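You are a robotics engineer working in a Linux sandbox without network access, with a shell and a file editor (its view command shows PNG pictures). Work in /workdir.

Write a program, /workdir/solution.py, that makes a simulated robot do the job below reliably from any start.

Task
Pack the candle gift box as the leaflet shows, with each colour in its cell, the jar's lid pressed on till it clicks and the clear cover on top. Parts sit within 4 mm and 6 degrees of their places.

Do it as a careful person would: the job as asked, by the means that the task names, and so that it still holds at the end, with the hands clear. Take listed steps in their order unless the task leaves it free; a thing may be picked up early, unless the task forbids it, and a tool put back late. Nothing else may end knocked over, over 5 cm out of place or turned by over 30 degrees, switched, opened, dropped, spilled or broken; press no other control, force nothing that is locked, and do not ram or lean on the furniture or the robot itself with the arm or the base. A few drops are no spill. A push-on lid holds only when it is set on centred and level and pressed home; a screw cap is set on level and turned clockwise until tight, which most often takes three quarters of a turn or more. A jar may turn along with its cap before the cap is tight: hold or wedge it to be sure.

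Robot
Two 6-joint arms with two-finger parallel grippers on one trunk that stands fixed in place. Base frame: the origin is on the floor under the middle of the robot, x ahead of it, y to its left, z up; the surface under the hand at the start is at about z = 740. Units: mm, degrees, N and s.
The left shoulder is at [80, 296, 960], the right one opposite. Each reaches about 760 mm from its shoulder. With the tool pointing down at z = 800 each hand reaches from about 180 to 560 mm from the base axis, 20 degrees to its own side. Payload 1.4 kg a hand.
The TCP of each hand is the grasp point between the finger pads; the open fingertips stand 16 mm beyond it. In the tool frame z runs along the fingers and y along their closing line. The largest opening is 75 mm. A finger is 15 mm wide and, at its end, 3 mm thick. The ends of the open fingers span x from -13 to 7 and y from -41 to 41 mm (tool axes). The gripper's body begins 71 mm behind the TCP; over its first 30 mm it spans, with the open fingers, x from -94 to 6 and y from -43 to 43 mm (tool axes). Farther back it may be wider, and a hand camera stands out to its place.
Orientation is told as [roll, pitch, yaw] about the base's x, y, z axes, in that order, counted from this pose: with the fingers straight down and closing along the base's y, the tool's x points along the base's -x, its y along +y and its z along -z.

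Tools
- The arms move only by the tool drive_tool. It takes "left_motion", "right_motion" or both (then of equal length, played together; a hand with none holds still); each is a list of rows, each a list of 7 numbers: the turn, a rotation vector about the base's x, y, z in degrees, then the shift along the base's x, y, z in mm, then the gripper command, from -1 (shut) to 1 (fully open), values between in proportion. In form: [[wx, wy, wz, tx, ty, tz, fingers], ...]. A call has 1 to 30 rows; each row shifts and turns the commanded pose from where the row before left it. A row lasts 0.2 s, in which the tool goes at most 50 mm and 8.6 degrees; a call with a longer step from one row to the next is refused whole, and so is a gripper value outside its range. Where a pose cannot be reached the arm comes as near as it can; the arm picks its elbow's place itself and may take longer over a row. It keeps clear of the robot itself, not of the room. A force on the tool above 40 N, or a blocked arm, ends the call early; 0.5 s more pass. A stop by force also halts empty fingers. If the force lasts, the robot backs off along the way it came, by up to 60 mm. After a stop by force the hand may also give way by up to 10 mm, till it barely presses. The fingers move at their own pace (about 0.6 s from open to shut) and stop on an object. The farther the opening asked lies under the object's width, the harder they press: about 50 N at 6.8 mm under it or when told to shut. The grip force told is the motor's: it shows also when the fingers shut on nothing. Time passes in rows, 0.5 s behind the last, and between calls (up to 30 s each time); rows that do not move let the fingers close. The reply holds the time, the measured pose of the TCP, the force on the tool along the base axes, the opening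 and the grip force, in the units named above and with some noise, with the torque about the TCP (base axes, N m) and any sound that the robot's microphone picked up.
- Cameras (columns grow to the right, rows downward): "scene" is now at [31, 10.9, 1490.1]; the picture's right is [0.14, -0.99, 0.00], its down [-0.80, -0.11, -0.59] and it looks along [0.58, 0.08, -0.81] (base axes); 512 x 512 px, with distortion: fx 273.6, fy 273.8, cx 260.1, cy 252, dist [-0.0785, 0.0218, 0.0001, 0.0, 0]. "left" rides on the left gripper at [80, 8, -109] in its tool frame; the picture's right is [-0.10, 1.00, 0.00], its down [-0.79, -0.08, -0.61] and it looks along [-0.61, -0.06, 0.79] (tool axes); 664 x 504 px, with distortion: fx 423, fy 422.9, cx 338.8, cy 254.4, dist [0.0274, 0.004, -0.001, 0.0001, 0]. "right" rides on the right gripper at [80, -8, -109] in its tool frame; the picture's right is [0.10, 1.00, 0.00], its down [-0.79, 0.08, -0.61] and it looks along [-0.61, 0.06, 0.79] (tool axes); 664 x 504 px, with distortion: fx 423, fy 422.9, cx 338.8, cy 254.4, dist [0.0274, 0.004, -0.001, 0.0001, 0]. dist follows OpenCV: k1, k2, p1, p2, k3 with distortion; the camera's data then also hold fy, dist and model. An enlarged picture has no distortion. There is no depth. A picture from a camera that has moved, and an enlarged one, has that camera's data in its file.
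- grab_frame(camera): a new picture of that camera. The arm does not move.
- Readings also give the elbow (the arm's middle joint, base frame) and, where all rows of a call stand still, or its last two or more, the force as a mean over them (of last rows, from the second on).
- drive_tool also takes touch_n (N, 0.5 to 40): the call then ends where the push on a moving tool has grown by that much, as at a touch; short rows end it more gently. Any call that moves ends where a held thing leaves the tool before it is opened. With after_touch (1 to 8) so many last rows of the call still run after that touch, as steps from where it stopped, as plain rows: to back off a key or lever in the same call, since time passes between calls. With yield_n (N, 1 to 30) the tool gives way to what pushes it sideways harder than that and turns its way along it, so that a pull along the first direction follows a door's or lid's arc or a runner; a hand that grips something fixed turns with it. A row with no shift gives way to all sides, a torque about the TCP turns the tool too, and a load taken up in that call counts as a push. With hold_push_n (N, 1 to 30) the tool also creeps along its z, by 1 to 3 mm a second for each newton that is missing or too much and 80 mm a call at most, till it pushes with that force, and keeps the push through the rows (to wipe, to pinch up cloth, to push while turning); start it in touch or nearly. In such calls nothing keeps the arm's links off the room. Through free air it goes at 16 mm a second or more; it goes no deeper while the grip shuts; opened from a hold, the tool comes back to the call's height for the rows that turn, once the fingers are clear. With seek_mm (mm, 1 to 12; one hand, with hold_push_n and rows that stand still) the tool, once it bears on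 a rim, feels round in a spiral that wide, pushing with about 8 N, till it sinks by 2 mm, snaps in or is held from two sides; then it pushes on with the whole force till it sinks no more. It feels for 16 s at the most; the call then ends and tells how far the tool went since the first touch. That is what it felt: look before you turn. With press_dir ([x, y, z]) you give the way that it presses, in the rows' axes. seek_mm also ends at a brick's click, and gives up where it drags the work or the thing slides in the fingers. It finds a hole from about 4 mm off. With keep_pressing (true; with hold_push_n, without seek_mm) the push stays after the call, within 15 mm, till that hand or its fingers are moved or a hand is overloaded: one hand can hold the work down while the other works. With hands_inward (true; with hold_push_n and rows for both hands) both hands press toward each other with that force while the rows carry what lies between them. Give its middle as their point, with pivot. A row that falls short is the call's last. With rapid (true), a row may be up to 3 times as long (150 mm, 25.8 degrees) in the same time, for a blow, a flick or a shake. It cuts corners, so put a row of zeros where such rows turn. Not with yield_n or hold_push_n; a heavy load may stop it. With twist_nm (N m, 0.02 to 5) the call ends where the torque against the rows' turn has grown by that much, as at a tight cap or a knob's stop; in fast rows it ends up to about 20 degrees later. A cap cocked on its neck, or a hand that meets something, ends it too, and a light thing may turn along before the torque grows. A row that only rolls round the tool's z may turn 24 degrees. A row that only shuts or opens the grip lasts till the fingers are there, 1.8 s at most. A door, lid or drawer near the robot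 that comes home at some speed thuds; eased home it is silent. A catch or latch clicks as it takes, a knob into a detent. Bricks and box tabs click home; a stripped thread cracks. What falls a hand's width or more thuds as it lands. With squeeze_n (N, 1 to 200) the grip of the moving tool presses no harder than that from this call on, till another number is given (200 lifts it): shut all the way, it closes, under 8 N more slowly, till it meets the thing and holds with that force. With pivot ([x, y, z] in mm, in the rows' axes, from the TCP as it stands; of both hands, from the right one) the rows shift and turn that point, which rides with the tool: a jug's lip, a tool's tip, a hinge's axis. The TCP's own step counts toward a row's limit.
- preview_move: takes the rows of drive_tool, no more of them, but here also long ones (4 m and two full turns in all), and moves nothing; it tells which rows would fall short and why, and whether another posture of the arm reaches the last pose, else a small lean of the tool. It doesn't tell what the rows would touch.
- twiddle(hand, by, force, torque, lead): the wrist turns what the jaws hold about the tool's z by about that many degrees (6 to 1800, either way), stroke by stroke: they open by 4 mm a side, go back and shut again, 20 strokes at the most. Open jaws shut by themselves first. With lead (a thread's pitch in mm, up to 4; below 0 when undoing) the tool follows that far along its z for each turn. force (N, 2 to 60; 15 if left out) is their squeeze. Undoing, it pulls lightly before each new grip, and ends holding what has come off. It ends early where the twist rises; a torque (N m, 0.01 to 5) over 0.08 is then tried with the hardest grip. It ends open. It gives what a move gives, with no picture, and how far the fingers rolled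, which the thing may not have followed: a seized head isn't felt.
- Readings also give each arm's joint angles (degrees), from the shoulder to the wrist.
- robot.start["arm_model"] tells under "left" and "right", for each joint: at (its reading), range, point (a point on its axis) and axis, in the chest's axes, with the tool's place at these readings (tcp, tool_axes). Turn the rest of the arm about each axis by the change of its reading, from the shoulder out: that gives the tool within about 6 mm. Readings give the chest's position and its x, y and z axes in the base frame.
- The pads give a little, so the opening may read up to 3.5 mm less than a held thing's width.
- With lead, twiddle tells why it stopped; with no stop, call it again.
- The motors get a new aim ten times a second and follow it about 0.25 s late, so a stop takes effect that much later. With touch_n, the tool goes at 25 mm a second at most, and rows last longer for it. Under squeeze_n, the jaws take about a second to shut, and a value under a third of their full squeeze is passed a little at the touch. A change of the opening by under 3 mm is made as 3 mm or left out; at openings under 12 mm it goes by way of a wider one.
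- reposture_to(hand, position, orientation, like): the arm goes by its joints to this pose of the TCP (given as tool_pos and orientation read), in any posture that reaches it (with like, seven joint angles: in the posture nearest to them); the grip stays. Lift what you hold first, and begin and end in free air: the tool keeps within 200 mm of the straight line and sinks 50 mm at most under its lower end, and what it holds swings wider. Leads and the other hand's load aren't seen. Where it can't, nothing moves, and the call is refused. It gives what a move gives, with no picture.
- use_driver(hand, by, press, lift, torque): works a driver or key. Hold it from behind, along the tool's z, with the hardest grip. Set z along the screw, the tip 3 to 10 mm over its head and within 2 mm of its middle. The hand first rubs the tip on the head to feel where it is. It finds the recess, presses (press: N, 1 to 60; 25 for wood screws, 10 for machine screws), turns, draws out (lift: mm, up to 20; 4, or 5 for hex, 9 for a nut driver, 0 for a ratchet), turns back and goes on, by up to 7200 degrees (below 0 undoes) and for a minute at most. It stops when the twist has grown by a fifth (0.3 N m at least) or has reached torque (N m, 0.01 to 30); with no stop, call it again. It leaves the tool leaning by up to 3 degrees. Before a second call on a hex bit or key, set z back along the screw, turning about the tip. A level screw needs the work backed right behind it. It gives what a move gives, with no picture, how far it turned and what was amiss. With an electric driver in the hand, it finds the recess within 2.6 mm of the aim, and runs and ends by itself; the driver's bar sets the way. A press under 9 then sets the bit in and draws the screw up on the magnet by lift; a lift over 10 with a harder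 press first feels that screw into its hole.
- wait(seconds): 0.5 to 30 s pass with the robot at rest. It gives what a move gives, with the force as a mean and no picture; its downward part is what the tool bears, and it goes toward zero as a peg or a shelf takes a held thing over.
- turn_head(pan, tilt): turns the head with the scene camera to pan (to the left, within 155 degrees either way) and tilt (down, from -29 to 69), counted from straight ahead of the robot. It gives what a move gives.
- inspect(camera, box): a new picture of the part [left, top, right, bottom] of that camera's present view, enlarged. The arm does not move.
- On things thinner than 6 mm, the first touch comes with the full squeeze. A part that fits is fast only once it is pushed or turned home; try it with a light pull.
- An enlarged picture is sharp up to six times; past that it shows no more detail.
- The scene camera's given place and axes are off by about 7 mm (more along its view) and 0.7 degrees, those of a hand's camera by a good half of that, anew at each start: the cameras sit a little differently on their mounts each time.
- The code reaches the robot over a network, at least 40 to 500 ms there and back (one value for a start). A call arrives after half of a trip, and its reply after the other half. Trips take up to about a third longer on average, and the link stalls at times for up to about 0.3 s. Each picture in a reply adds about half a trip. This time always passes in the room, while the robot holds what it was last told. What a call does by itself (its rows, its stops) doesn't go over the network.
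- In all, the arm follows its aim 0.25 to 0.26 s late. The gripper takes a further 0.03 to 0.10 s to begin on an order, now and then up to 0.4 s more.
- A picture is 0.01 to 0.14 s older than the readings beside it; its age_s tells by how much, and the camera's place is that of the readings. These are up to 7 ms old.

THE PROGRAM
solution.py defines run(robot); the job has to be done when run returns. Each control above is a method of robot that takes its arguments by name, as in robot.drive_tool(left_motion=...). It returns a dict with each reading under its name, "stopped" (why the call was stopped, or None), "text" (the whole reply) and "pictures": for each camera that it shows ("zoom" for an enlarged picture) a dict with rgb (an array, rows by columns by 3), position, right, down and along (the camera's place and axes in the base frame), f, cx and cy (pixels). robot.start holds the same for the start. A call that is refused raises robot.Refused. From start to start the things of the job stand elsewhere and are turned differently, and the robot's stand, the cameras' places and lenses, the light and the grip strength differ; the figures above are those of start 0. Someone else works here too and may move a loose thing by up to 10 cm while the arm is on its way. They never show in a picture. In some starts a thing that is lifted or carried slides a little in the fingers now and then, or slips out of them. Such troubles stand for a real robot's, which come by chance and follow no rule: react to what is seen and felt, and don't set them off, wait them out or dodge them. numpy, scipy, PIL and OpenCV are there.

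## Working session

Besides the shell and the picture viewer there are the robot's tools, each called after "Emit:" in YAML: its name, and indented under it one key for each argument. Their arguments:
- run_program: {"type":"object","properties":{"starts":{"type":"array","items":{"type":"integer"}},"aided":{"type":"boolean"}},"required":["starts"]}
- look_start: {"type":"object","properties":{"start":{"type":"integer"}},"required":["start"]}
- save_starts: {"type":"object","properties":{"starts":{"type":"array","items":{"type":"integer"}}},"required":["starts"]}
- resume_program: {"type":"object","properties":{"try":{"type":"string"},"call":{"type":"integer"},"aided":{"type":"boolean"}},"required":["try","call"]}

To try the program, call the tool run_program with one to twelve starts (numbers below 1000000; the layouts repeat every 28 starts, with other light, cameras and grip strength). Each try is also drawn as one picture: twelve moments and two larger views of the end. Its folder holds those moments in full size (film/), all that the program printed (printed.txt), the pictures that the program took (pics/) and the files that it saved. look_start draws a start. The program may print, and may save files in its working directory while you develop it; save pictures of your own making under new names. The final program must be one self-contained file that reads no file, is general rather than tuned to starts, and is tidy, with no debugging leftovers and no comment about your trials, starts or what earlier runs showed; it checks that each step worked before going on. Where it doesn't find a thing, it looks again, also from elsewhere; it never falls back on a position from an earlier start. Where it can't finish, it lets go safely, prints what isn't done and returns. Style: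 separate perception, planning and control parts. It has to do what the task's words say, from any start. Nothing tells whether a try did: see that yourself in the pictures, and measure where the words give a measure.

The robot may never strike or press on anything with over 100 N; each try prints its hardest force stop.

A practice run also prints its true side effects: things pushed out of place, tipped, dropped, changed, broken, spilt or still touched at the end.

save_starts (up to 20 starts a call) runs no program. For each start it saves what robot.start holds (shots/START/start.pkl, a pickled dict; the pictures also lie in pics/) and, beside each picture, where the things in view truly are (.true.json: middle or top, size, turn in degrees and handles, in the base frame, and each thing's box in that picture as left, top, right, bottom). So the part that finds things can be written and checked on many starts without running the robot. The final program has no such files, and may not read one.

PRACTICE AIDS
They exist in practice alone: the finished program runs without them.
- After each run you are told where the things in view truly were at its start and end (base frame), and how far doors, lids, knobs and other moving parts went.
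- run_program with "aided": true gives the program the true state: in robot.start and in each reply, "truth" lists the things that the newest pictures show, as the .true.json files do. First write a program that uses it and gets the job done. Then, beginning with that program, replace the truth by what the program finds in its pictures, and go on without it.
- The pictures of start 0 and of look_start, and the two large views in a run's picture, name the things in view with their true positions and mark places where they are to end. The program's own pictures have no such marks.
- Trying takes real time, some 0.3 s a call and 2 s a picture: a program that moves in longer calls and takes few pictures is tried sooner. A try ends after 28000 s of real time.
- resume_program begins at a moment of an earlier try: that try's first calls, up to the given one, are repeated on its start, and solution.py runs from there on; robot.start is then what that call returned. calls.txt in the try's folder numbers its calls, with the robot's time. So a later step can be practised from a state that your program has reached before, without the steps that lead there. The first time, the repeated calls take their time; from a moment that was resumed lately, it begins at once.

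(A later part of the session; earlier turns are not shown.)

```bash
cd /workdir; wc -l src/*.py; ls runs | tail -20
```

```text
    86 src/close.py
   218 src/ctl.py
    42 src/devlog.py
   225 src/job.py
   162 src/kin.py
   247 src/models.py
    28 src/p2.py
    24 src/p3.py
    27 src/p4.py
    79 src/p5.py
   106 src/p6.py
   114 src/p7.py
    16 src/p8.py
    21 src/p9.py
   313 src/plan.py
    37 src/probelib.py
   446 src/scene.py
   127 src/track.py
   272 src/vis.py
   303 src/work.py
  2893 total
014_start0
014_start3
015_start3
016_start3
017_start0
017_start3
018_start0
018_start1
018_start10
018_start3
019_start0
019_start19
019_start3
019_start5
020_start0
020_start1
020_start12
020_start16
020_start5
020_start9
```

```bash
cd /workdir; cat src/job.py
```

```text
from work import *

# ---------------------------------------------------------------- planning: the leaflet's steps

Place = namedtuple("Place", "kind colour pose")
BOX_PULL, HARD_REACH = 44.0, 70.0


def leaflet_steps(scene):
    """The places of all parts, step by step; in each step the far ones come first."""
    box, across = scene.box, axis_rot(2, 90)
    centre = box @ pose(None, UP * BOX_FLOOR)
    steps = [[Place(kind, None, box @ at) for at in card_places(kind)] for kind in CARDS]
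    if scene.stock["closed jar", None]:
        steps += [[Place("closed jar", None, centre)]]
    else:
        jar = scene.first("jar").pose if scene.first("jar") else centre
        steps += [[Place("jar", None, centre)], [Place("lid", None, pose(box[:3, :3], [*jar[:2, 3], centre[2, 3] + LID_SEAT]))]]
    tulips = [Place("tulip", scene.scheme[cell], box @ pose(across, [*(PITCH * cell), BOX_FLOOR])) for cell in CELLS]
    return steps + [tulips, [Place("cover", None, box @ pose(across, UP * FLANGE_TOP))]]


def distance_to(part, place):
    """How far a part is from a place of its kind, along the table."""
    same = (part.kind, part.colour) == (place.kind, place.colour)
    return norm(part.middle[:2] - place.pose[:2, 3]) if same else math.inf


def seated(part, place):
    """Whether the part sits well in the place; a lid that has not clicked onto the jar never does."""
    if distance_to(part, place) > 3.2 or part.kind == "lid":
        return False
    turned = 0 if part.kind in ROUND else abs(wrap(yaw_of(part.pose) - yaw_of(place.pose), 180))
    return abs(part.pose[2, 3] - place.pose[2, 3]) < 2.6 and tilt_of(part.pose) < 4 and turned < 3


def unfinished_steps(scene):
    """The steps that are not done, each with those of its places that are not yet filled."""
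    steps = leaflet_steps(scene)[-1 if scene.covered else 0:]
    steps = [(step, [place for place in step if not any(seated(part, place) for part in scene.parts)]) for step in steps]
    return [(step, unfilled) for step, unfilled in steps if unfilled]


def next_leg(scene, trackers):
    """The best leg towards an open place, with that place; parts that sit badly in their places come first."""
    step, unfilled = unfinished_steps(scene)[0]
    loose = [part for part in scene.parts if not any(seated(part, place) for place in step)]
    for place in sorted(unfilled, key=lambda place: all(distance_to(part, place) > 20 for part in loose)):
        there = [part for part in loose if distance_to(part, place) <= 20]
        in_the_way = [part for part in loose if part.kind == place.kind and norm(part.middle[:2] - place.pose[:2, 3]) < 44]
        if in_the_way and not there and place.kind in ROUND:
            there = [part for part in in_the_way if distance_to(part, place) < math.inf]
            if not there:
                continue
        parts = there or [part for part in loose if distance_to(part, place) < math.inf]
        for group in ([p for p in parts if tilt_of(p.pose) < 45], [p for p in parts if tilt_of(p.pose) >= 45]):
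            legs = [leg for leg in (Planner(scene, trackers, part).towards(place.pose) for part in group) if leg]
            if legs:
                return min(legs, key=lambda leg: leg.cost), place
    return None, None


def box_pull(scene, trackers):
    """If the far divider's place is out of reach: a leg that draws the box nearer by its wall, or first clears its way."""
    far = Part("short", scene.box @ card_places("short")[0])
    if any(p.kind in CARDS and scene.in_box(p.middle) for p in scene.parts):
        return None
    if min(Planner(scene, trackers, far).costs(hand, far.pose).min() for hand in trackers) < HARD_REACH:
        return None
    by = -scene.box[:3, 0] * BOX_PULL
    way = Block(scene.box, (-FLANGE[0] - BOX_PULL, -FLANGE[1], 0), (0, FLANGE[1], 100))
    for part in scene.parts:
        if part.kind not in CARDS and way.distance(apply(part.pose, skin_of(part))).min() < 8:
            planner = Planner(scene, trackers, part)
            spots = [spot for spot in planner.spots() if way.distance(apply(spot, skin_of(part))).min() > 25]
            return planner.by_way_of(spots, lambda spot, rough: 0.0)
    wall = Part("short", scene.box @ pose(axis_rot(2, 90), (-BOX_IN[0] - CARD_HALF, 0, BOX_FLOOR)))
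    return Planner(scene, trackers, wall).leg(wall.pose, shifted(wall.pose, by), turn=False)


# ---------------------------------------------------------------- the job

HEAD_POSES = [(0, 55), (0, 49), (10, 58), (-10, 58)]
# How many moves in a row may pass without a further place being filled.
PATIENCE = 9


class Job:
    def __init__(self, robot):
        self.robot, self.scene = robot, Scene(robot)
        self.arms = {hand: Worker(robot, hand, self.scene) for hand in HANDS}
        self.trackers = {hand: arm.tracker for hand, arm in self.arms.items()}
        self.setbacks = (Trouble, NotFound, robot.Refused)
        DEV.arms, DEV.scene = self.arms, self.scene  # DEV

    def look_round(self, wider=False):
        for arm in self.arms.values():
            arm.park()
        DEV.tag = "survey"  # DEV
        self.scene.survey(wider)
        DEV.report()  # DEV

    def look_closer(self):
        """Searches for missing parts from above, with the hands' cameras."""
        DEV.tag = "closer"  # DEV
        self.scene.views = [view for arm in self.arms.values() for view in arm.overlook()]
        self.scene.search()
        DEV.report()  # DEV

    def find_furniture(self):
        for pan, tilt in HEAD_POSES:
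            self.robot.turn_head(pan=pan, tilt=tilt)
            try:
                self.scene.anchor()
                self.scene.find_leaflet()
                return self.scene.read_leaflet()
            except NotFound:
                if (pan, tilt) == HEAD_POSES[-1]:
                    raise

    def prepare(self):
        for arm in self.arms.values():
            arm.reset_aim()
            arm.park()
        self.find_furniture()
        self.look_round()

    def carry(self, leg, goal):
        arm, part = self.arms[leg.hand], leg.part
        for _ in range(3):
            log("LEG %.0f" % arm.reply["clock"], part.name, leg.hand, "cost %.0f" % leg.cost, part.middle, "->", leg.drop[:3, 3], leg.pick[:3, 2])
            DEV.tag = part.kind + "_pick"  # DEV
            grasp = inv(part.pose) @ leg.pick
            if arm.approach(leg):
                break
            leg = Planner(self.scene, {leg.hand: arm.tracker}, part).towards(goal)
            if leg is None:
                raise Trouble("there is no grasp on the %s" % part.name)
        else:
            raise Trouble("the %s cannot be measured" % part.name)
        arm.pick(part, grasp, leg.drop)
        DEV.tag = part.kind + "_place"  # DEV
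        arm.place()

    def put_down(self, arm, at_goal=True):
        """Sets down what a hand still holds: at its goal if that may yet work, else on a free spot."""
        load, planner = arm.load, Planner(self.scene, self.trackers, arm.load.part)
        load.attempts += 1
        DEV.tag = load.part.kind + "_again"  # DEV
        choices = [[arm.goal]] * (at_goal and load.attempts < 3) + [planner.spots(), [load.origin]]
        for places in choices:
            place = planner.put_down(arm.hand, load.held, places)
            if place is not None:
                arm.aim_at(place)
                return arm.place()
        raise Trouble("there is no place for the %s" % load.part.name)

    def advance(self):
        """Makes the next move."""
        for arm in self.arms.values():
            if not arm.calibrated:
                DEV.tag = "cal"  # DEV
                arm.calibrate()
            if arm.load:
                return self.put_down(arm)
        leg = box_pull(self.scene, self.trackers)
        if leg:
            DEV.tag = "pull"  # DEV
            return self.carry(leg, leg.drop) if leg.part in self.scene.parts else self.arms[leg.hand].drag_box(leg)
        for look_again in (lambda: None, lambda: self.look_round(True), self.look_closer):
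            look_again()
            leg, place = next_leg(self.scene, self.trackers)
            if leg:
                return self.carry(leg, place.pose)
        raise Trouble("the part for the next place cannot be found or reached")

    def attempt(self, action, *arguments):
        """Does the action, and gives the setback that it met, if any."""
        try:
            action(*arguments)
        except self.setbacks as setback:
            log("TROUBLE", setback)
            return setback
        return None

    def places_left(self):
        return [place for _, unfilled in unfinished_steps(self.scene) for place in unfilled]

    def work(self):
        self.prepare()
        fewest, in_vain, setback = math.inf, 0, None
        while self.places_left() or any(arm.load for arm in self.arms.values()):
            left = len(self.places_left())
            fewest, in_vain = min(fewest, left), 0 if left < fewest else in_vain + 1
            if in_vain > PATIENCE:
                raise setback or Trouble("the parts do not stay in their places")
            setback = self.attempt(self.advance)
            for arm in self.arms.values() if setback else ():
                self.attempt(arm.back_off)
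            if self.attempt(self.look_round):
                self.look_round()

    def clear_hands(self):
        """Sets down whatever is still held and takes both hands away."""
        for arm in self.arms.values():
            self.attempt(arm.back_off)
            if arm.load:
                self.attempt(self.put_down, arm, False)
            if arm.load:
                self.attempt(arm.give_up_load)
            self.attempt(arm.park)


def run(robot):
    job = Job(robot)
    setback = job.attempt(job.work)
    job.clear_hands()
    if setback is None:
        print("The gift box is packed.")
    elif job.scene.scheme is None:
        print("Nothing is packed: %s." % setback)
    else:
        print("Stopped: %s." % setback)
        print("Not in place:", ", ".join(Part(kind, at, colour).name for kind, colour, at in job.places_left()))
    DEV.finish()  # DEV
```

```bash
cd /workdir; cat src/work.py src/close.py
```

```text
from ctl import *

# ---------------------------------------------------------------- control: picking and placing

# The height at which a part is lined up over its place, and how closely (degrees and mm, about and along x, y, z).
LINE_UP = {"short": (46, (0.8, 0.8, 0.35, 0.6, 0.6, 2)), "long": (49, (0.8, 0.8, 0.35, 0.6, 0.6, 2)),
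           "jar": (6, (1.5, 1.5, 9, 0.7, 0.7, 2.5)), "closed jar": (6, (1.5, 1.5, 9, 0.7, 0.7, 2.5)),
           "lid": (14, (1.0, 1.0, 9, 0.5, 0.5, 2)),
           "tulip": (6, (1.8, 1.8, 3, 0.7, 0.7, 2.5)), "cover": (42, (1.2, 1.2, 0.5, 0.7, 0.7, 3))}
# The same for a divider just over the guides or slots that take it.
MOUTH = {"short": (29, (1.2, 1.2, 0.4, 0.7, 1.8, 3)), "long": (20, (1.2, 1.2, 0.4, 1.8, 0.5, 3))}
# The tilt and the height at which one end of a divider dips into the box.
DIP = {"short": (4, 35), "long": (6, 38)}
ROUGHLY = (2.5, 2.5, 2.5, 1.8, 1.8, 4)
LID_FORCES = (9, 13, 17, 22, 27)


class Worker(Arm):
    """An arm that fetches parts and sets them down, checking each stage."""

    def __init__(self, robot, hand, scene):
        super().__init__(robot, hand)
        self.scene, self.calibrated = scene, False

    def travel(self, q, obstacles=None):
        skin = apply(self.load.held, skin_of(self.load.part)) if self.load else ()
        path, lack = route(self.tracker, self.q, q, hand_hull(self.opening, skin), obstacles or obstacles_in(self.scene))
        log("   travel", self.hand, "lack %.1f" % lack, len(path))
        if lack > 24 and obstacles is None:
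            raise Trouble("the %s hand has no free way" % self.hand)
        self.follow(path)

    def travel_to(self, tool):
        q, room = self.tracker.solve(tool)
        if room < -6:
            raise Trouble("the %s hand cannot reach its aim" % self.hand)
        self.travel(np.clip(q, JOINT_LOW + 1, JOINT_HIGH - 1))

    def park(self):
        if np.abs(self.q - PARK).max() > 6:
            unknown = [Block(np.eye(4), (0, -900, 700), (1200, 900, 850))]
            self.travel(PARK, obstacles_in(self.scene) if self.scene.leaflet is not None else unknown)

    def rise(self, height):
        """Straight up, as far as the arm reaches."""
        tool = self.tool
        self.follow([raised(self.tracker, self.q, z) for z in np.linspace(0, height, 7)[1:]], 14.0, False)
        log("   rise", gap(self.tool, tool))

    def calibrate(self):
        """Learns where the hand and its camera truly are, from several looks at the box."""
        side, mounted, learnt = SIDE[self.hand], False, 0
        self.grip(FULL_OPENING, 200)
        for yaw, lean, offset in ((-40, 20, (-110, 80, 150)), (-75, 30, (-60, 110, 130)), (0, 25, (-110, 50, 130)),
                                  (-30, 30, (-140, 110, 160)), (-50, 10, (-80, 80, 170)), (-15, 15, (-120, 30, 160))):
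            tool = pose(tool_rot(yaw * side, lean), self.scene.box[:3, 3] + np.multiply(offset, (1, side, 1)))
            while self.tracker.solve(tool)[1] < 8 and norm((arm_root(self.hand) - tool[:3, 3])[:2]) > 350:
                tool = shifted(tool, 15 * unit((arm_root(self.hand) - tool[:3, 3]) * (1, 1, 0)))
            self.travel_to(tool)
            view = take_picture(self.robot, self.hand)
            mounted = mounted or self.tracker.learn_mount(view, self.opening)
            self.tracker.block_hand(view, self.opening)
            learnt += self.tracker.learn_pose(view, self.q, landmarks(self.scene))
            log("   mounted", mounted, self.tracker.x[:15])
            if mounted and learnt >= 3:
                self.calibrated = True
                return self.park()
        raise Trouble("the %s hand cannot make out where it is" % self.hand)

    def overlook(self):
        """Pictures of this hand's side of the table from above."""
        views = []
        self.grip(FULL_OPENING, 200)
        for x, y, yaw in ((310, 110, -25), (340, 290, 0), (310, 440, 25)):
            self.travel_to(pose(tool_rot(yaw * SIDE[self.hand], 2), (x, y * SIDE[self.hand], BOARD_Z + 195)))
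            views.append(self.look())
        self.park()
        return views

    def sight(self, part, doubt=1.0):
        view = self.look()
        if self.scene.in_box(part.middle, 170 if part.kind in CARDS else 10):
            self.tracker.learn_pose(view, self.q, landmarks(self.scene))
        return sight_part(self.scene, part, view, doubt)

    def approach(self, leg):
        """Hovers over the part and measures it; tells whether it lies much as the plan took it."""
        part, grip = leg.part, GRIPS[leg.part.kind]
        others = obstacles_in(self.scene, part)
        self.grip(max(np.linspace(grip.approach, grip.release, 5),
                      key=lambda wide: min(clearance(leg.pick, finger_hull(wide), others)[0], (wide - grip.width) / 2)), 200)
        self.travel_to(shifted(leg.pick, UP * grip.hover))
        before = part.pose
        if not self.sight(part):
            raise Trouble("the %s is not where it was" % part.name)
        return norm((part.pose - before)[:3, 3]) < 9 and norm((part.pose - before)[:3, 2]) < 0.06

    def pick(self, part, grasp, goal):
        grip = GRIPS[part.kind]
        closely = (0.8, 0.8, 0.6, 1, 0.8, 1.5) if part.kind in CARDS else (2, 2, 2.5, 1.2, 1.2, 1.3)
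        above = shifted(part.pose @ grasp, UP * (grip.depth + 8 if tilt_of(part.pose) < 10 else grip.hover - 6))
        self.go(above)
        self.settle(above, ROUGHLY)
        self.go(part.pose @ grasp, 8.0)
        self.sight(part, 0.5)
        self.settle(part.pose @ grasp, closely)
        self.grip(0, grip.squeeze, 7)
        log("   gripped", self.opening, gap(part.pose @ grasp, self.tool))
        self.load = Load(part, inv(self.tool) @ part.pose)
        self.aim_at(goal)
        self.lag.take_on(grip.mass)
        self.scene.lift(part)
        if not self.holds():
            self.let_go(part.pose)
            raise Trouble("the %s was not caught" % part.name)
        self.rise(grip.hover + 4)
        self.check_hold()

    def holds(self):
        width = GRIPS[self.load.part.kind].width
        return abs(self.opening - width) < min(7.0, 0.6 * width)

    def check_hold(self):
        if self.load and not self.holds():
            raise Trouble("the %s slipped out" % self.unload().name)

    def unload(self):
        part, self.load, self.scene.lifted = self.load.part, None, None
        self.lag.take_on(-GRIPS[part.kind].mass)
        return part

    def let_go(self, place):
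        grip = GRIPS[self.load.part.kind]
        self.grip(grip.release, 200, 3)
        self.scene.set_down(self.unload(), place)
        self.rise(grip.depth + (22 if tilt_of(place) < 10 else 36))

    def measure_load(self, in_box):
        """Measures how the part sits in the fingers and, over the box, where the box and the hand are."""
        self.check_hold()
        load, close, far = self.load, self.look(), None
        if in_box and load.part.kind not in ROUND:
            far = self.scene.look(apply(self.scene.box, UP * 30), 56 if load.part.kind == "cover" else 48)
            self.tracker.block_arm(far, self.q, self.opening)
            self.scene.follow_box(load.blocking(far, self.tool), False)
        around = load.blocking(close, self.tool)
        if in_box and not self.tracker.learn_pose(around, self.q, landmarks(self.scene, load.part)):
            raise Trouble("the box is not where it was")
        if not load.measure(self.scene, self.tracker, self.q, close, far):
            raise Trouble("the %s cannot be made out in the hand" % load.part.name)
        if in_box and load.part.kind == "lid":
            jar = self.scene.first("jar")
            if jar is None or not sight_part(self.scene, jar, around, 0.5):
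                raise Trouble("the jar is not where it was")
            self.aim_at(shifted(self.goal, (jar.middle - self.goal[:3, 3]) * (1, 1, 0)))

    def aim_at(self, place):
        """Notes where the load is to go; a place in the box moves with the box."""
        boxed = self.scene.in_box(place[:3, 3])
        self.load.goal = boxed, inv(self.scene.box) @ place if boxed else place

    @property
    def goal(self):
        boxed, place = self.load.goal
        return self.scene.box @ place if boxed else place

    def tool_for(self, height, offset=np.eye(4)):
        return shifted(self.goal @ offset, UP * height) @ inv(self.load.seat)

    def line_up(self, height, tolerance, offset=np.eye(4), free=True):
        """Brings the part to that height over its place; tells how far it had been off, in mm."""
        target, at = self.tool_for(height, offset), self.load.seat[:3, 3]
        off = self.miss(target, at)
        self.settle(target, tolerance, at, 8 if free else 3, free)
        return norm(off[3:5]) + norm(off[:3])

    def lower(self, height, offset=np.eye(4)):
        """Takes the part down to that height over its place; tells whether it got there."""
        self.go(self.tool_for(height, offset), 5.0, False)
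        log("   lower", height, self.miss(self.tool_for(height, offset), self.load.seat[:3, 3]), self.force)
        return self.miss(self.tool_for(height, offset), self.load.seat[:3, 3])[5] > -5.5

    def height(self):
        """By how much the part's highest corner is still over its place."""
        corners = self.load.part.corners()
        return (apply(inv(self.goal) @ self.tool @ self.load.seat, corners) - corners)[:, 2].max()

    def bring_over(self, offset=np.eye(4)):
        height, tolerance = LINE_UP[self.load.part.kind]
        self.go(self.tool_for(height, offset), 8.0)
        self.line_up(height, ROUGHLY, offset)
        for _ in range(3):
            self.measure_load(True)
            if self.line_up(height, tolerance, offset) < 4.5:
                break

    def place(self):
        """Carries the load to its goal and sets it down there."""
        kind, boxed = self.load.part.kind, self.load.goal[0]
        self.travel_to(self.tool_for(GRIPS[kind].hover))
        self.measure_load(boxed)
        if not Planner(self.scene, {self.hand: self.tracker}, self.load.part).allows(self.load.held, self.goal):
            raise Trouble("the %s has shifted in the fingers" % self.load.part.name)
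        if not boxed:
            self.stand_on_board()
        elif not (self.slot_in() if kind in CARDS else self.set_in()):
            raise Trouble("the %s does not go into its place" % self.load.part.name)
        self.check_hold()
        self.let_go(self.goal)

    def stand_on_board(self):
        self.go(self.tool_for(9), 8.0)
        self.line_up(9, (1.5, 1.5, 4, 3, 3, 3))
        self.lower(-3)

    def set_in(self):
        """Lowers a candle into its cell, the lid onto the jar or the cover onto the box; tells whether it got there."""
        kind = self.load.part.kind
        self.line_up(GRIPS[kind].hover, ROUGHLY)
        self.bring_over()
        if kind == "lid":
            return self.press_on()
        return all(self.lower(height) for height in ((26, 12, -1) if kind == "cover" else (-1,)))

    def press_on(self):
        """Presses the lid till it clicks, and centres the jar by its lid if the press has shifted it."""
        self.lower(7.5)
        self.line_up(7.5, (1.3, 1.3, 9, 0.6, 0.6, 3), free=False)
        self.sounds = ""
        self.lower(1)
        self.press(LID_FORCES)
        if not self.clicked:
            return False
        centre = pose(self.goal[:3, :3], apply(self.scene.box, UP * BOX_FLOOR))
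        self.load = Load(self.scene.close_jar(), self.load.held @ pose(None, -UP * LID_SEAT))
        self.lag.take_on(GRIPS["jar"].mass)
        self.aim_at(centre)
        self.measure_load(True)
        log("   closed", self.miss(self.tool_for(0), self.load.seat[:3, 3]))
        if norm(self.miss(self.tool_for(0), self.load.seat[:3, 3])[3:5]) < 1.6:
            return True
        self.bring_over()
        return self.lower(-1)

    def slot_in(self):
        """Dips one end of a divider into the box, slides it up to its wall, and lets the other end follow."""
        def stage(end, tilt, shift):
            return pose(axis_rot(1, end * tilt), (end * shift, 0, 0))

        tilt, dip = DIP[self.load.part.kind]
        end = max((1, -1), key=lambda end: min(self.tracker.solve(self.tool_for(z, stage(end, tilt, -3)))[1] for z in (dip, dip + 11)))
        self.bring_over(stage(end, tilt, -3))
        self.lower(dip, stage(end, tilt, -3))
        self.line_up(dip, (1.5, 1.5, 0.8, 1.6, 1.6, 3), stage(end, tilt, -3), False)
        self.lower(dip - 1, stage(end, tilt, 2))
        mouth, tolerance = MOUTH[self.load.part.kind]
        self.lower(mouth - 1, stage(end, 0, 1.5))
        for _ in range(3):
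            self.measure_load(True)
            log("   ends", end, self.height())
            if self.height() > CARD_HEIGHT + 0.5:
                return False
            self.line_up(min(mouth, self.height()), tolerance, free=False)
            if self.lower(mouth - 12):
                self.lower(-1.5)
                self.measure_load(True)
                log("   ends", end, self.height())
                return self.height() < 5.5
        return False

    def drag_box(self, leg):
        """Takes the box by a wall and slides it along the board."""
        grip, shift = GRIPS[leg.part.kind], (leg.drop - leg.part.pose)[:3, 3]
        self.grip(grip.approach, 200)
        self.travel_to(shifted(leg.pick, UP * grip.hover))
        if not self.tracker.learn_pose(self.look(), self.q, landmarks(self.scene)):
            raise Trouble("the box is not where it was")
        for height in (grip.depth + 8, 0):
            self.go(shifted(leg.pick, UP * height), 8.0)
            self.settle(shifted(leg.pick, UP * height), ROUGHLY)
        self.grip(0, grip.squeeze, 7)
        self.go(shifted(self.tool, shift - UP), 6.0, False)
        self.grip(grip.approach, 200, 3)
        self.scene.move_box(shifted(self.scene.box, shift))
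        self.rise(grip.hover)

    def back_off(self):
        """Lifts the hand clear after a trouble."""
        if not self.load and self.opening < 10:
            self.grip(GRIPS["long"].release, 200)
        if self.tool[2, 3] < BOARD_Z + 100:
            self.rise(BOARD_Z + 115 - self.tool[2, 3])
        self.check_hold()

    def give_up_load(self):
        """Brings the load straight down to what lies under it, and opens the fingers."""
        hull = hand_hull(self.opening, apply(self.load.held, skin_of(self.load.part)))
        drops = np.arange(0, 300, 3.0)
        room = clearance([shifted(self.tool, -UP * drop) for drop in drops], hull, obstacles_in(self.scene))
        try:
            self.go(shifted(self.tool, -UP * drops[np.argmax(room < 1)]), 6.0, False)
        finally:
            self.let_go(self.tool @ self.load.held)
from scene import *

# ---------------------------------------------------------------- perception: parts at and in the hand

# The ways in which a part may have slid between the fingers: a turn about their closing line, and shifts along the pads.
SLIDES = np.vstack([np.zeros(3), np.diag([8.0, 5.0, 5.0]), np.diag([-8.0, -5.0, -5.0])])


def landmarks(scene, skip=None):
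    """The things by which a hand finds its true pose: the box and the dividers."""
    cards = [p for p in scene.parts if p is not skip and p.kind in CARDS and scene.in_box(p.middle, 170)]
    return [(scene.box_model(), scene.box)] + [(scene.visible(p)(p.pose), p.pose) for p in cards]


def sight_part(scene, part, view, doubt=1.0):
    """Measures a part in a picture of the hand's camera; tells whether it is there."""
    if part.kind in CARDS:
        spread = np.array([0.5, 0.5, 0.8, 3, 3, 2])
    elif part.kind == "cover":
        spread = np.array([1.2, 1.2, 2, 5, 5, 3])
    elif tilt_of(part.pose) < 2.5:
        spread = np.array([0.6, 0.6, 8, 5, 5, 2])
    else:
        spread = np.array([8, 8, 8, 5, 5, 3.5])
    start, middle = part.pose, apply(part.pose, UP * part.size[2] * 0.7)
    sight = Sight(view, scene.visible(part)(start), lambda x: inv(view.camera) @ part.nudged(start, x), 1.6)
    starts = [np.zeros(6)]
    for turn in best_shifts(sight, starts[0], int(40 * doubt), 3):
        pixel = view.project(exp_rot(turn) @ apply(inv(view.camera), middle))
        starts.append(np.r_[0, 0, 0, view.on_level(pixel, middle[2]) - middle])
    if part.kind == "lid" and spread[0] > 1 and doubt >= 1:
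        out = scene.board_depth(middle)[1]
        starts += [x + np.r_[np.cross(UP, out) * tilt, 0, 0, 0] for x in starts[:2] for tilt in (-10, 10)]
    fits = [fit_edges([sight], x, spread * doubt, (10, 6, 4, 2.5, 2)) for x in starts]
    fit = max(fits, key=lambda f: f.share - 0.004 * f.surprise)
    log("   sight", view.name, part.name, "score %.0f share %.2f surprise %.1f" % (fit.score, fit.share, fit.surprise), fit.x)
    if fit.share < 0.33 or fit.score < 12 or fit.surprise > 60:
        return False
    part.pose = part.nudged(start, fit.x)
    return True


class Load:
    """A part between the fingers, and its pose in the tool frame."""

    def __init__(self, part, held):
        self.part, self.origin, self.goal, self.attempts = part, part.pose, None, 0
        if part.kind in CARDS:
            normal = held[:3, 1] * np.sign(held[1, 1])
            turn = np.cross(normal, (0, 1, 0))
        else:
            turn = np.cross(held[:3, 2], unit(held[:3, 2] * (1, 0, 1)))
        held = pose(exp_rot(np.degrees(turn))) @ held
        self.held = self.seat = shifted(held, (0, -held[1, 3], 0))

    def blocking(self, view, tool):
        """A copy of the picture with the part blocked out."""
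        view = copy.copy(view)
        if self.part.kind != "cover":
            block_out(view, [apply(inv(view.camera) @ tool @ self.held, self.part.corners())], 6)
        return view

    def measure(self, scene, tracker, q, close, far=None):
        """Finds how the part sits, from the hand's picture and the head's; `seat` also takes up the hand's own error."""
        part, tool, to_camera = self.part, tracker.tool(q), inv(tracker.mount())

        def held(x):
            return pose(exp_rot(x[:3]), x[3:6]) @ self.held

        sights = [Sight(close, held_lid_edges if part.kind == "lid" else part.edges, lambda x: to_camera @ held(x), 2.5)]
        if far is not None:
            model = scene.visible(part)(tool @ self.held)
            sights.append(Sight(far, model, lambda x: inv(far.camera) @ nudged(tool, x[6:]) @ held(x)))
        steady = {"short": (0.3, 1, 0.3, 1.2, 0.3, 1), "long": (0.3, 1, 0.3, 1.2, 0.3, 1), "cover": (1, 1.5, 2, 2, 0.7, 2)}
        spread = np.r_[steady.get(part.kind, (2, 3, 2, 2, 0.6, 2)), 0.15, 0.15, 0.15, 0.5, 0.5, 0.5]
        fit = fit_edges(sights, np.zeros(12), spread, (8, 5, 3, 2, 2))
        spread[[1, 3, 5]] = 6, 5, 5
        slid = max((fit_edges(sights, np.r_[0, turn, 0, x, 0, z, np.zeros(6)], spread, (14, 8, 5, 3, 2, 2)) for turn, x, z in SLIDES),
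                   key=lambda f: f.share - 0.003 * f.surprise)
        if slid.share - 0.003 * slid.surprise > 1.2 * (fit.share - 0.003 * fit.surprise):
            fit = slid
        log("   load", close.name, far and far.name, "score %.0f share %.2f surprise %.1f" % (fit.score, fit.share, fit.surprise), fit.x)
        if fit.share < 0.27:
            return False
        self.held, self.seat = held(fit.x), inv(tool) @ nudged(tool, fit.x[6:]) @ held(fit.x)
        return True
```

```bash
cd /workdir; cat src/models.py
```

```text
from vis import *

# ---------------------------------------------------------------- perception: the shapes of the parts
# Every part's frame has its origin under its middle, with z up.

BOARD_Z, TABLE_Z = 749.0, 740.0
FLANGE, BOX_OUT, BOX_IN = np.array([102.0, 96.0]), np.array([96.0, 90.0]), np.array([93.0, 87.0])
FLANGE_TOP, BOX_FLOOR, BOX_TOP = 4.0, 5.0, 39.0
PITCH = np.array([62.0, 58.0])
BOARD_HALF, MAT_HALF = np.array([150.0, 440.0]), np.array([145.7, 435.3])
RACK = {"long": [(35.0, 106.0, 0.0), (35.0, 139.0, 0.0)], "short": [(35.0, 172.0, 0.0), (35.0, 205.0, 0.0)]}
CARD_HEIGHT, CARD_HALF = 34.0, 1.5
KNOT_TOP, LID_SEAT = 90.0, 42.0
# Half the length, half the width and the height of each kind of part.
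SIZES = {"short": (86.0, CARD_HALF, CARD_HEIGHT), "long": (92.0, CARD_HALF, CARD_HEIGHT), "jar": (23.0, 23.0, 48.0),
         "lid": (23.0, 23.0, 16.0), "closed jar": (23.0, 23.0, 58.0), "tulip": (22.0, 22.0, 54.0), "cover": (94.0, 100.0, 72.0)}
CARDS, ROUND = ("short", "long"), ("jar", "lid", "closed jar", "tulip")
WAX = {"orange": ORANGE, "green": GREEN, "blue": BLUE, "pink": PINK}
WAX_PROFILE = [(12.0, 8.5), (16.2, 16.0), (18.1, 24.0), (18.3, 37.2)]
LEAFLET_HALF, LEAFLET_HEIGHT, LEAFLET_SLOPE = 210.5, 301.0, 60.0
FINGER_FRONT, FINGER_TIP = 6.5, 15.8
FULL_OPENING = 75.0


def box_blocks():
    blocks = [[[-FLANGE[0], -FLANGE[1], 0], [FLANGE[0], FLANGE[1], FLANGE_TOP]]]
    for axis in (0, 1):
        for sign in (1, -1):
            out, along = np.eye(3)[axis] * sign, np.eye(3)[1 - axis] * BOX_OUT[1 - axis]
            corners = np.array([out * BOX_IN[axis] - along, out * BOX_OUT[axis] + along + UP * BOX_TOP])
            blocks.append([corners.min(0), corners.max(0)])
    return blocks


def box_edges(eye, covers=()):
    """Rim, flange and floor lines of the box; covers are further blocks that hide them."""
    edges = Edges()
    for axis in (0, 1):
        for sign in (1, -1):
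            out, along = np.eye(3)[axis] * sign, np.eye(3)[1 - axis]
            lines = [(BOX_OUT, BOX_TOP, -out, RED), (BOX_IN, BOX_TOP, out, RED)]
            lines.append((FLANGE, 0.0, UP, PINK) if eye @ out > FLANGE[axis] else (FLANGE, FLANGE_TOP, -out, PINK))
            if eye @ out < BOX_IN[axis] - 10:
                lines.append((BOX_IN, FLANGE_TOP + 0.3, -out, RED))
            for half, z, high, kind in lines:
                middle = out * half[axis] + UP * z
                edges.line(middle - along * half[1 - axis], middle + along * half[1 - axis], high, kind,
                           8.0 if half is BOX_IN and z < BOX_TOP else 4.0)
    for x in PITCH[0] / 2 * np.array([1, -1]):
        for sign in (1, -1):
            if eye[1] * sign < BOX_IN[1] - 30:
                for dx, side in ((5.6, -1), (1.8, 1), (-1.8, -1), (-5.6, 1)):
                    foot = np.array([x + dx, sign * (BOX_IN[1] - 6), 0])
                    edges.line(foot + UP * 16, foot + UP * 28, [side, 0, 0], LIGHT, 3.0)
    return edges.without_hidden(eye, box_blocks() + list(covers))


def card_edges(eye, kind):
    """Outline and top face of a divider, with its length along x."""
    half = SIZES[kind][0]
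    slot = PITCH[1] / 2 if kind == "short" else PITCH[0] / 2
    whole, broken = [(-half, half)], [(-half, -slot - 5), (5 - slot, slot - 5), (slot + 5, half)]
    top, bottom = (broken, whole) if kind == "short" else (whole, broken)
    edge_on = CARD_HEIGHT * (abs(eye[1]) - CARD_HALF) < 0.006 * eye @ eye
    edges = Edges()
    for sign in (1, -1):
        y = sign * CARD_HALF
        facing = eye[1] * sign > CARD_HALF
        for a, b in top:
            edges.line([a, y, CARD_HEIGHT], [b, y, CARD_HEIGHT], [0, -sign, 0], LIGHT if facing else CARD, 3.0)
        for a, b in bottom if facing and not edge_on else []:
            edges.line([a, y, 0], [b, y, 0], UP, CARD, 3.0)
        x = sign * half
        if eye[0] * sign > half:
            for side in (1, -1):
                if eye[1] * side <= CARD_HALF:
                    edges.line([x, side * CARD_HALF, 1], [x, side * CARD_HALF, CARD_HEIGHT], [0, -side, 0], CARD, 1.5)
            edges.line([x, -0.6, 0], [x, 0.6, 0], UP, CARD, 0.2)
        else:
            if not edge_on:
                y = math.copysign(CARD_HALF, eye[1])
                edges.line([x, y, 1], [x, y, CARD_HEIGHT], [-sign, 0, 0], CARD, 1.5)
            edges.line([x, -0.6, CARD_HEIGHT], [x, 0.6, CARD_HEIGHT], [-sign, 0, 0], CARD, 0.2)
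    return edges


def card_places(kind):
    """Where the dividers of a kind stand in the box's frame."""
    if kind == "short":
        return [pose(axis_rot(2, 90), (s * PITCH[0] / 2, 0, BOX_FLOOR)) for s in (1, -1)]
    return [pose(None, (0, s * PITCH[1] / 2, BOX_FLOOR)) for s in (-1, 1)]


def wax_edges(eye, colour):
    return Edges().outline(eye, WAX_PROFILE, WAX[colour])


def tulip_edges(eye, colour):
    """The wax, its yellow heart and the glass's rim of six lobes."""
    def rim(angles):
        dip = 1 - np.abs(np.cos(3 * angles)) ** 0.77
        radius = 21.8 - 1.6 * dip
        return np.stack([radius * np.cos(angles), radius * np.sin(angles), 55.3 - 5.1 * dip], 1)

    angles = np.radians(np.arange(2.5, 360, 5))
    angles = angles[np.abs(np.cos(3 * angles)) > 0.15]
    along = rim(angles + 1e-3) - rim(angles)
    edges = Edges().add(rim(angles), along / np.linalg.norm(along, axis=1, keepdims=True), UP, WIRE)
    edges = edges.without_hidden(eye, [[[-17, -17, 16], [17, 17, 38]]])
    wax = wax_edges(eye, colour).rows
    if unit(eye - UP * 42.5)[2] > 0.3:
        edges.ball(eye, UP * 42.5, 3.9, YELLOW)
    else:
        wax = wax[wax[:, 2] > WAX_PROFILE[0][1]]
        edges.outline(eye, [(12.6, 0.0), (13.0, 4.5)], LIGHT, -1)
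        edges.rows = edges.rows[np.abs(edges.rows[:, 2] - 4.5) > 0.1]
    return Edges(np.vstack([wax, edges.rows]))


def jar_edges(eye):
    edges = Edges().outline(eye, [(22.0, 0.0), (22.9, 1.0), (22.9, 46.8), (22.0, 47.8)], ANY)
    if eye[2] > 55:
        edges.ring(19.3, 47.1, (1, 0), PALE).ring(22.9, 47.4, (-0.7, 0.7), LIGHT, lambda out: out @ eye > 30)
    return edges


def lid_edges(eye, look=COOL):
    edges = Edges().outline(eye, [(22.8, 6.0), (22.8, 14.6), (21.8, 15.8)], look, -1, 1.8)
    return edges.ring(22.8, 14.9, (-0.7, 0.7), ANY, lambda out: out @ eye > 30)


def held_lid_edges(eye):
    """The lid from close by, before a background that may be of any colour."""
    return Edges(np.vstack([lid_edges(eye).rows, lid_edges(eye, ANY).rows])).ring(21.8, 15.9, (1, 0), ANY, lambda out: out @ eye > 30)


def closed_jar_edges(eye):
    jar, lid = jar_edges(eye).rows, lid_edges(eye - UP * LID_SEAT).rows
    lid[:, 2] += LID_SEAT
    return Edges(np.vstack([jar[jar[:, 2] < 46], lid]))


def cover_edges(eye):
    """The dark trim round the foot, and the ribbon, which runs along x."""
    edges = Edges()
    for s in (1, -1):
        edges.line([-93, s * 99, 2.5], [93, s * 99, 2.5], UP, TRIM)
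        for u in (1, -1):
            edges.line([s * 93, u * 99, 2.5], [s * 93, u * 9, 2.5], UP, TRIM)
            edges.line([s * 42, u * 5, 71.2], [s * 93, u * 5, 71.2], [0, u, 0], PALE, 3.0)
            if abs(eye[0] - s * 93) > 0.25 * norm(eye):
                edges.line([s * 93.5, u * 5, 6], [s * 93.5, u * 5, 70], [0, u, 0], PALE, 3.0)
        if eye[0] * s < 93:
            edges.line([s * 93.5, -3, 71.2], [s * 93.5, 3, 71.2], [s, 0, 0], PALE, 1.0)
    return edges.without_hidden(eye, [[[-37, -10, 72], [37, 10, KNOT_TOP]]])


def board_edges(eye):
    edges = Edges()
    for axis in (0, 1):
        for sign in (1, -1):
            out, along = np.eye(3)[axis] * sign, np.eye(3)[1 - axis] * (MAT_HALF[1 - axis] - 12)
            edges.line(out * MAT_HALF[axis] - along, out * MAT_HALF[axis] + along, out, ORANGE, 8.0 - 4.0 * axis)
    return edges


def leaflet_edges(eye):
    """The lines that frame the leaflet's eight pictures; x runs up the sheet."""
    edges = Edges()
    for x in (7.0, 138.7, 270.7):
        edges.line([x, -201.2, 0], [x, 202.6, 0], [1, 0, 0], WIRE, 6.0)
    for y in (202.6, 102.1, 0.4, -100.7, -201.2):
        edges.line([7.0, y, 0], [270.7, y, 0], [0, 1, 0], WIRE, 6.0)
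    return edges


class Part:
    """A loose part, its pose, and the covariance of that pose about the part's middle."""

    def __init__(self, kind, place, colour=None):
        self.kind, self.pose, self.colour = kind, place, colour
        self.size = np.array(SIZES[kind])
        self.to_middle = pose(None, UP * self.size[2] / 2)
        self.cov = np.eye(6)
        self.share = 0.0

    @property
    def name(self):
        return " ".join(filter(None, (self.colour, self.kind, "divider" if self.kind in CARDS else None)))

    @property
    def middle(self):
        return apply(self.pose, UP * self.size[2] / 2)

    def nudged(self, place, six):
        return nudged(place @ self.to_middle, six) @ inv(self.to_middle)

    def edges(self, eye):
        if self.kind in CARDS:
            return card_edges(eye, self.kind)
        if self.kind == "tulip":
            return tulip_edges(eye, self.colour)
        return {"jar": jar_edges, "lid": lid_edges, "closed jar": closed_jar_edges, "cover": cover_edges}[self.kind](eye)

    def corners(self):
        """Points whose convex hull is the part, in its own frame."""
        x, y, height = self.size
        if self.kind not in ROUND:
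            return np.array([[a, b, z] for a in (-x, x) for b in (-y, y) for z in (0, height)])
        levels = [(13, 0), (20, 22), (x, height)] if self.kind == "tulip" else [(x, 0), (x, height)]
        return np.vstack([axis_rot(2, np.arange(0, 360, 30))[:, :, 0] * r + UP * z for r, z in levels])

    def screen(self, frame):
        """A block in the given frame that stands for the part where it hides other things."""
        points = apply(inv(frame) @ self.pose, self.corners() * ([0.8, 0.8, 1] if self.kind in ROUND else 1))
        return [points.min(0), points.max(0)]


def finger_edges(opening):
    """Outline of the two fingers as the hand's camera sees it, in the tool frame."""
    outer = np.array([[FINGER_FRONT, 3.0, 13.3], [FINGER_FRONT, 8.05, -13.5], [FINGER_FRONT, 19.86, -41.2]])
    inner = np.array([[2.4, 0, FINGER_TIP], [-4.5, 0, FINGER_TIP], [-13.6, 0, 6.0], [-20.6, 0, -3.1]])
    edges = Edges()
    for sign in (1, -1):
        for curve, high in ((outer, [0, sign, 0]), (inner, [-1, 0, 1])):
            curve = (curve + [0, opening / 2, 0]) * [1, sign, 1]
            for a, b in zip(curve, curve[1:]):
                edges.line(a, b, high, LIGHT, 1.0)
    return edges


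def finger_solids(opening):
    """Corner points of the convex pieces of both fingers, in the tool frame."""
    tip = [[6.5, 0, 15.8], [-4.5, 0, 15.8], [6.5, 3, 15.8], [-4.5, 3, 15.8], [6.5, 0, -13.5], [6.5, 8, -13.5], [-32, 0, -13.5]]
    root = [[6.5, 0, -13.5], [6.5, 8, -13.5], [-32, 0, -13.5], [6.5, 25, -52], [6.5, 25, -70], [6.5, 0, -70], [-60, 0, -43]]
    return [(np.array(piece, float) + [0, opening / 2, 0]) * [1, sign, 1] for piece in (tip, root) for sign in (1, -1)]


def block_out(view, solids, margin=4):
    """Marks the pixels covered by convex solids (points in the camera's axes) as unusable."""
    mask = np.zeros((view.height, view.width), np.uint8)
    for points in solids:
        points = points[points[:, 2] > 5]
        if len(points) >= 3:
            pixels = np.clip(view.project(points), -4000, 4000).astype(np.int32)
            cv2.fillConvexPoly(mask, cv2.convexHull(pixels), 1)
    view.blocked = view.blocked | (cv2.dilate(mask, np.ones((2 * margin + 1,) * 2, np.uint8)) > 0)
```

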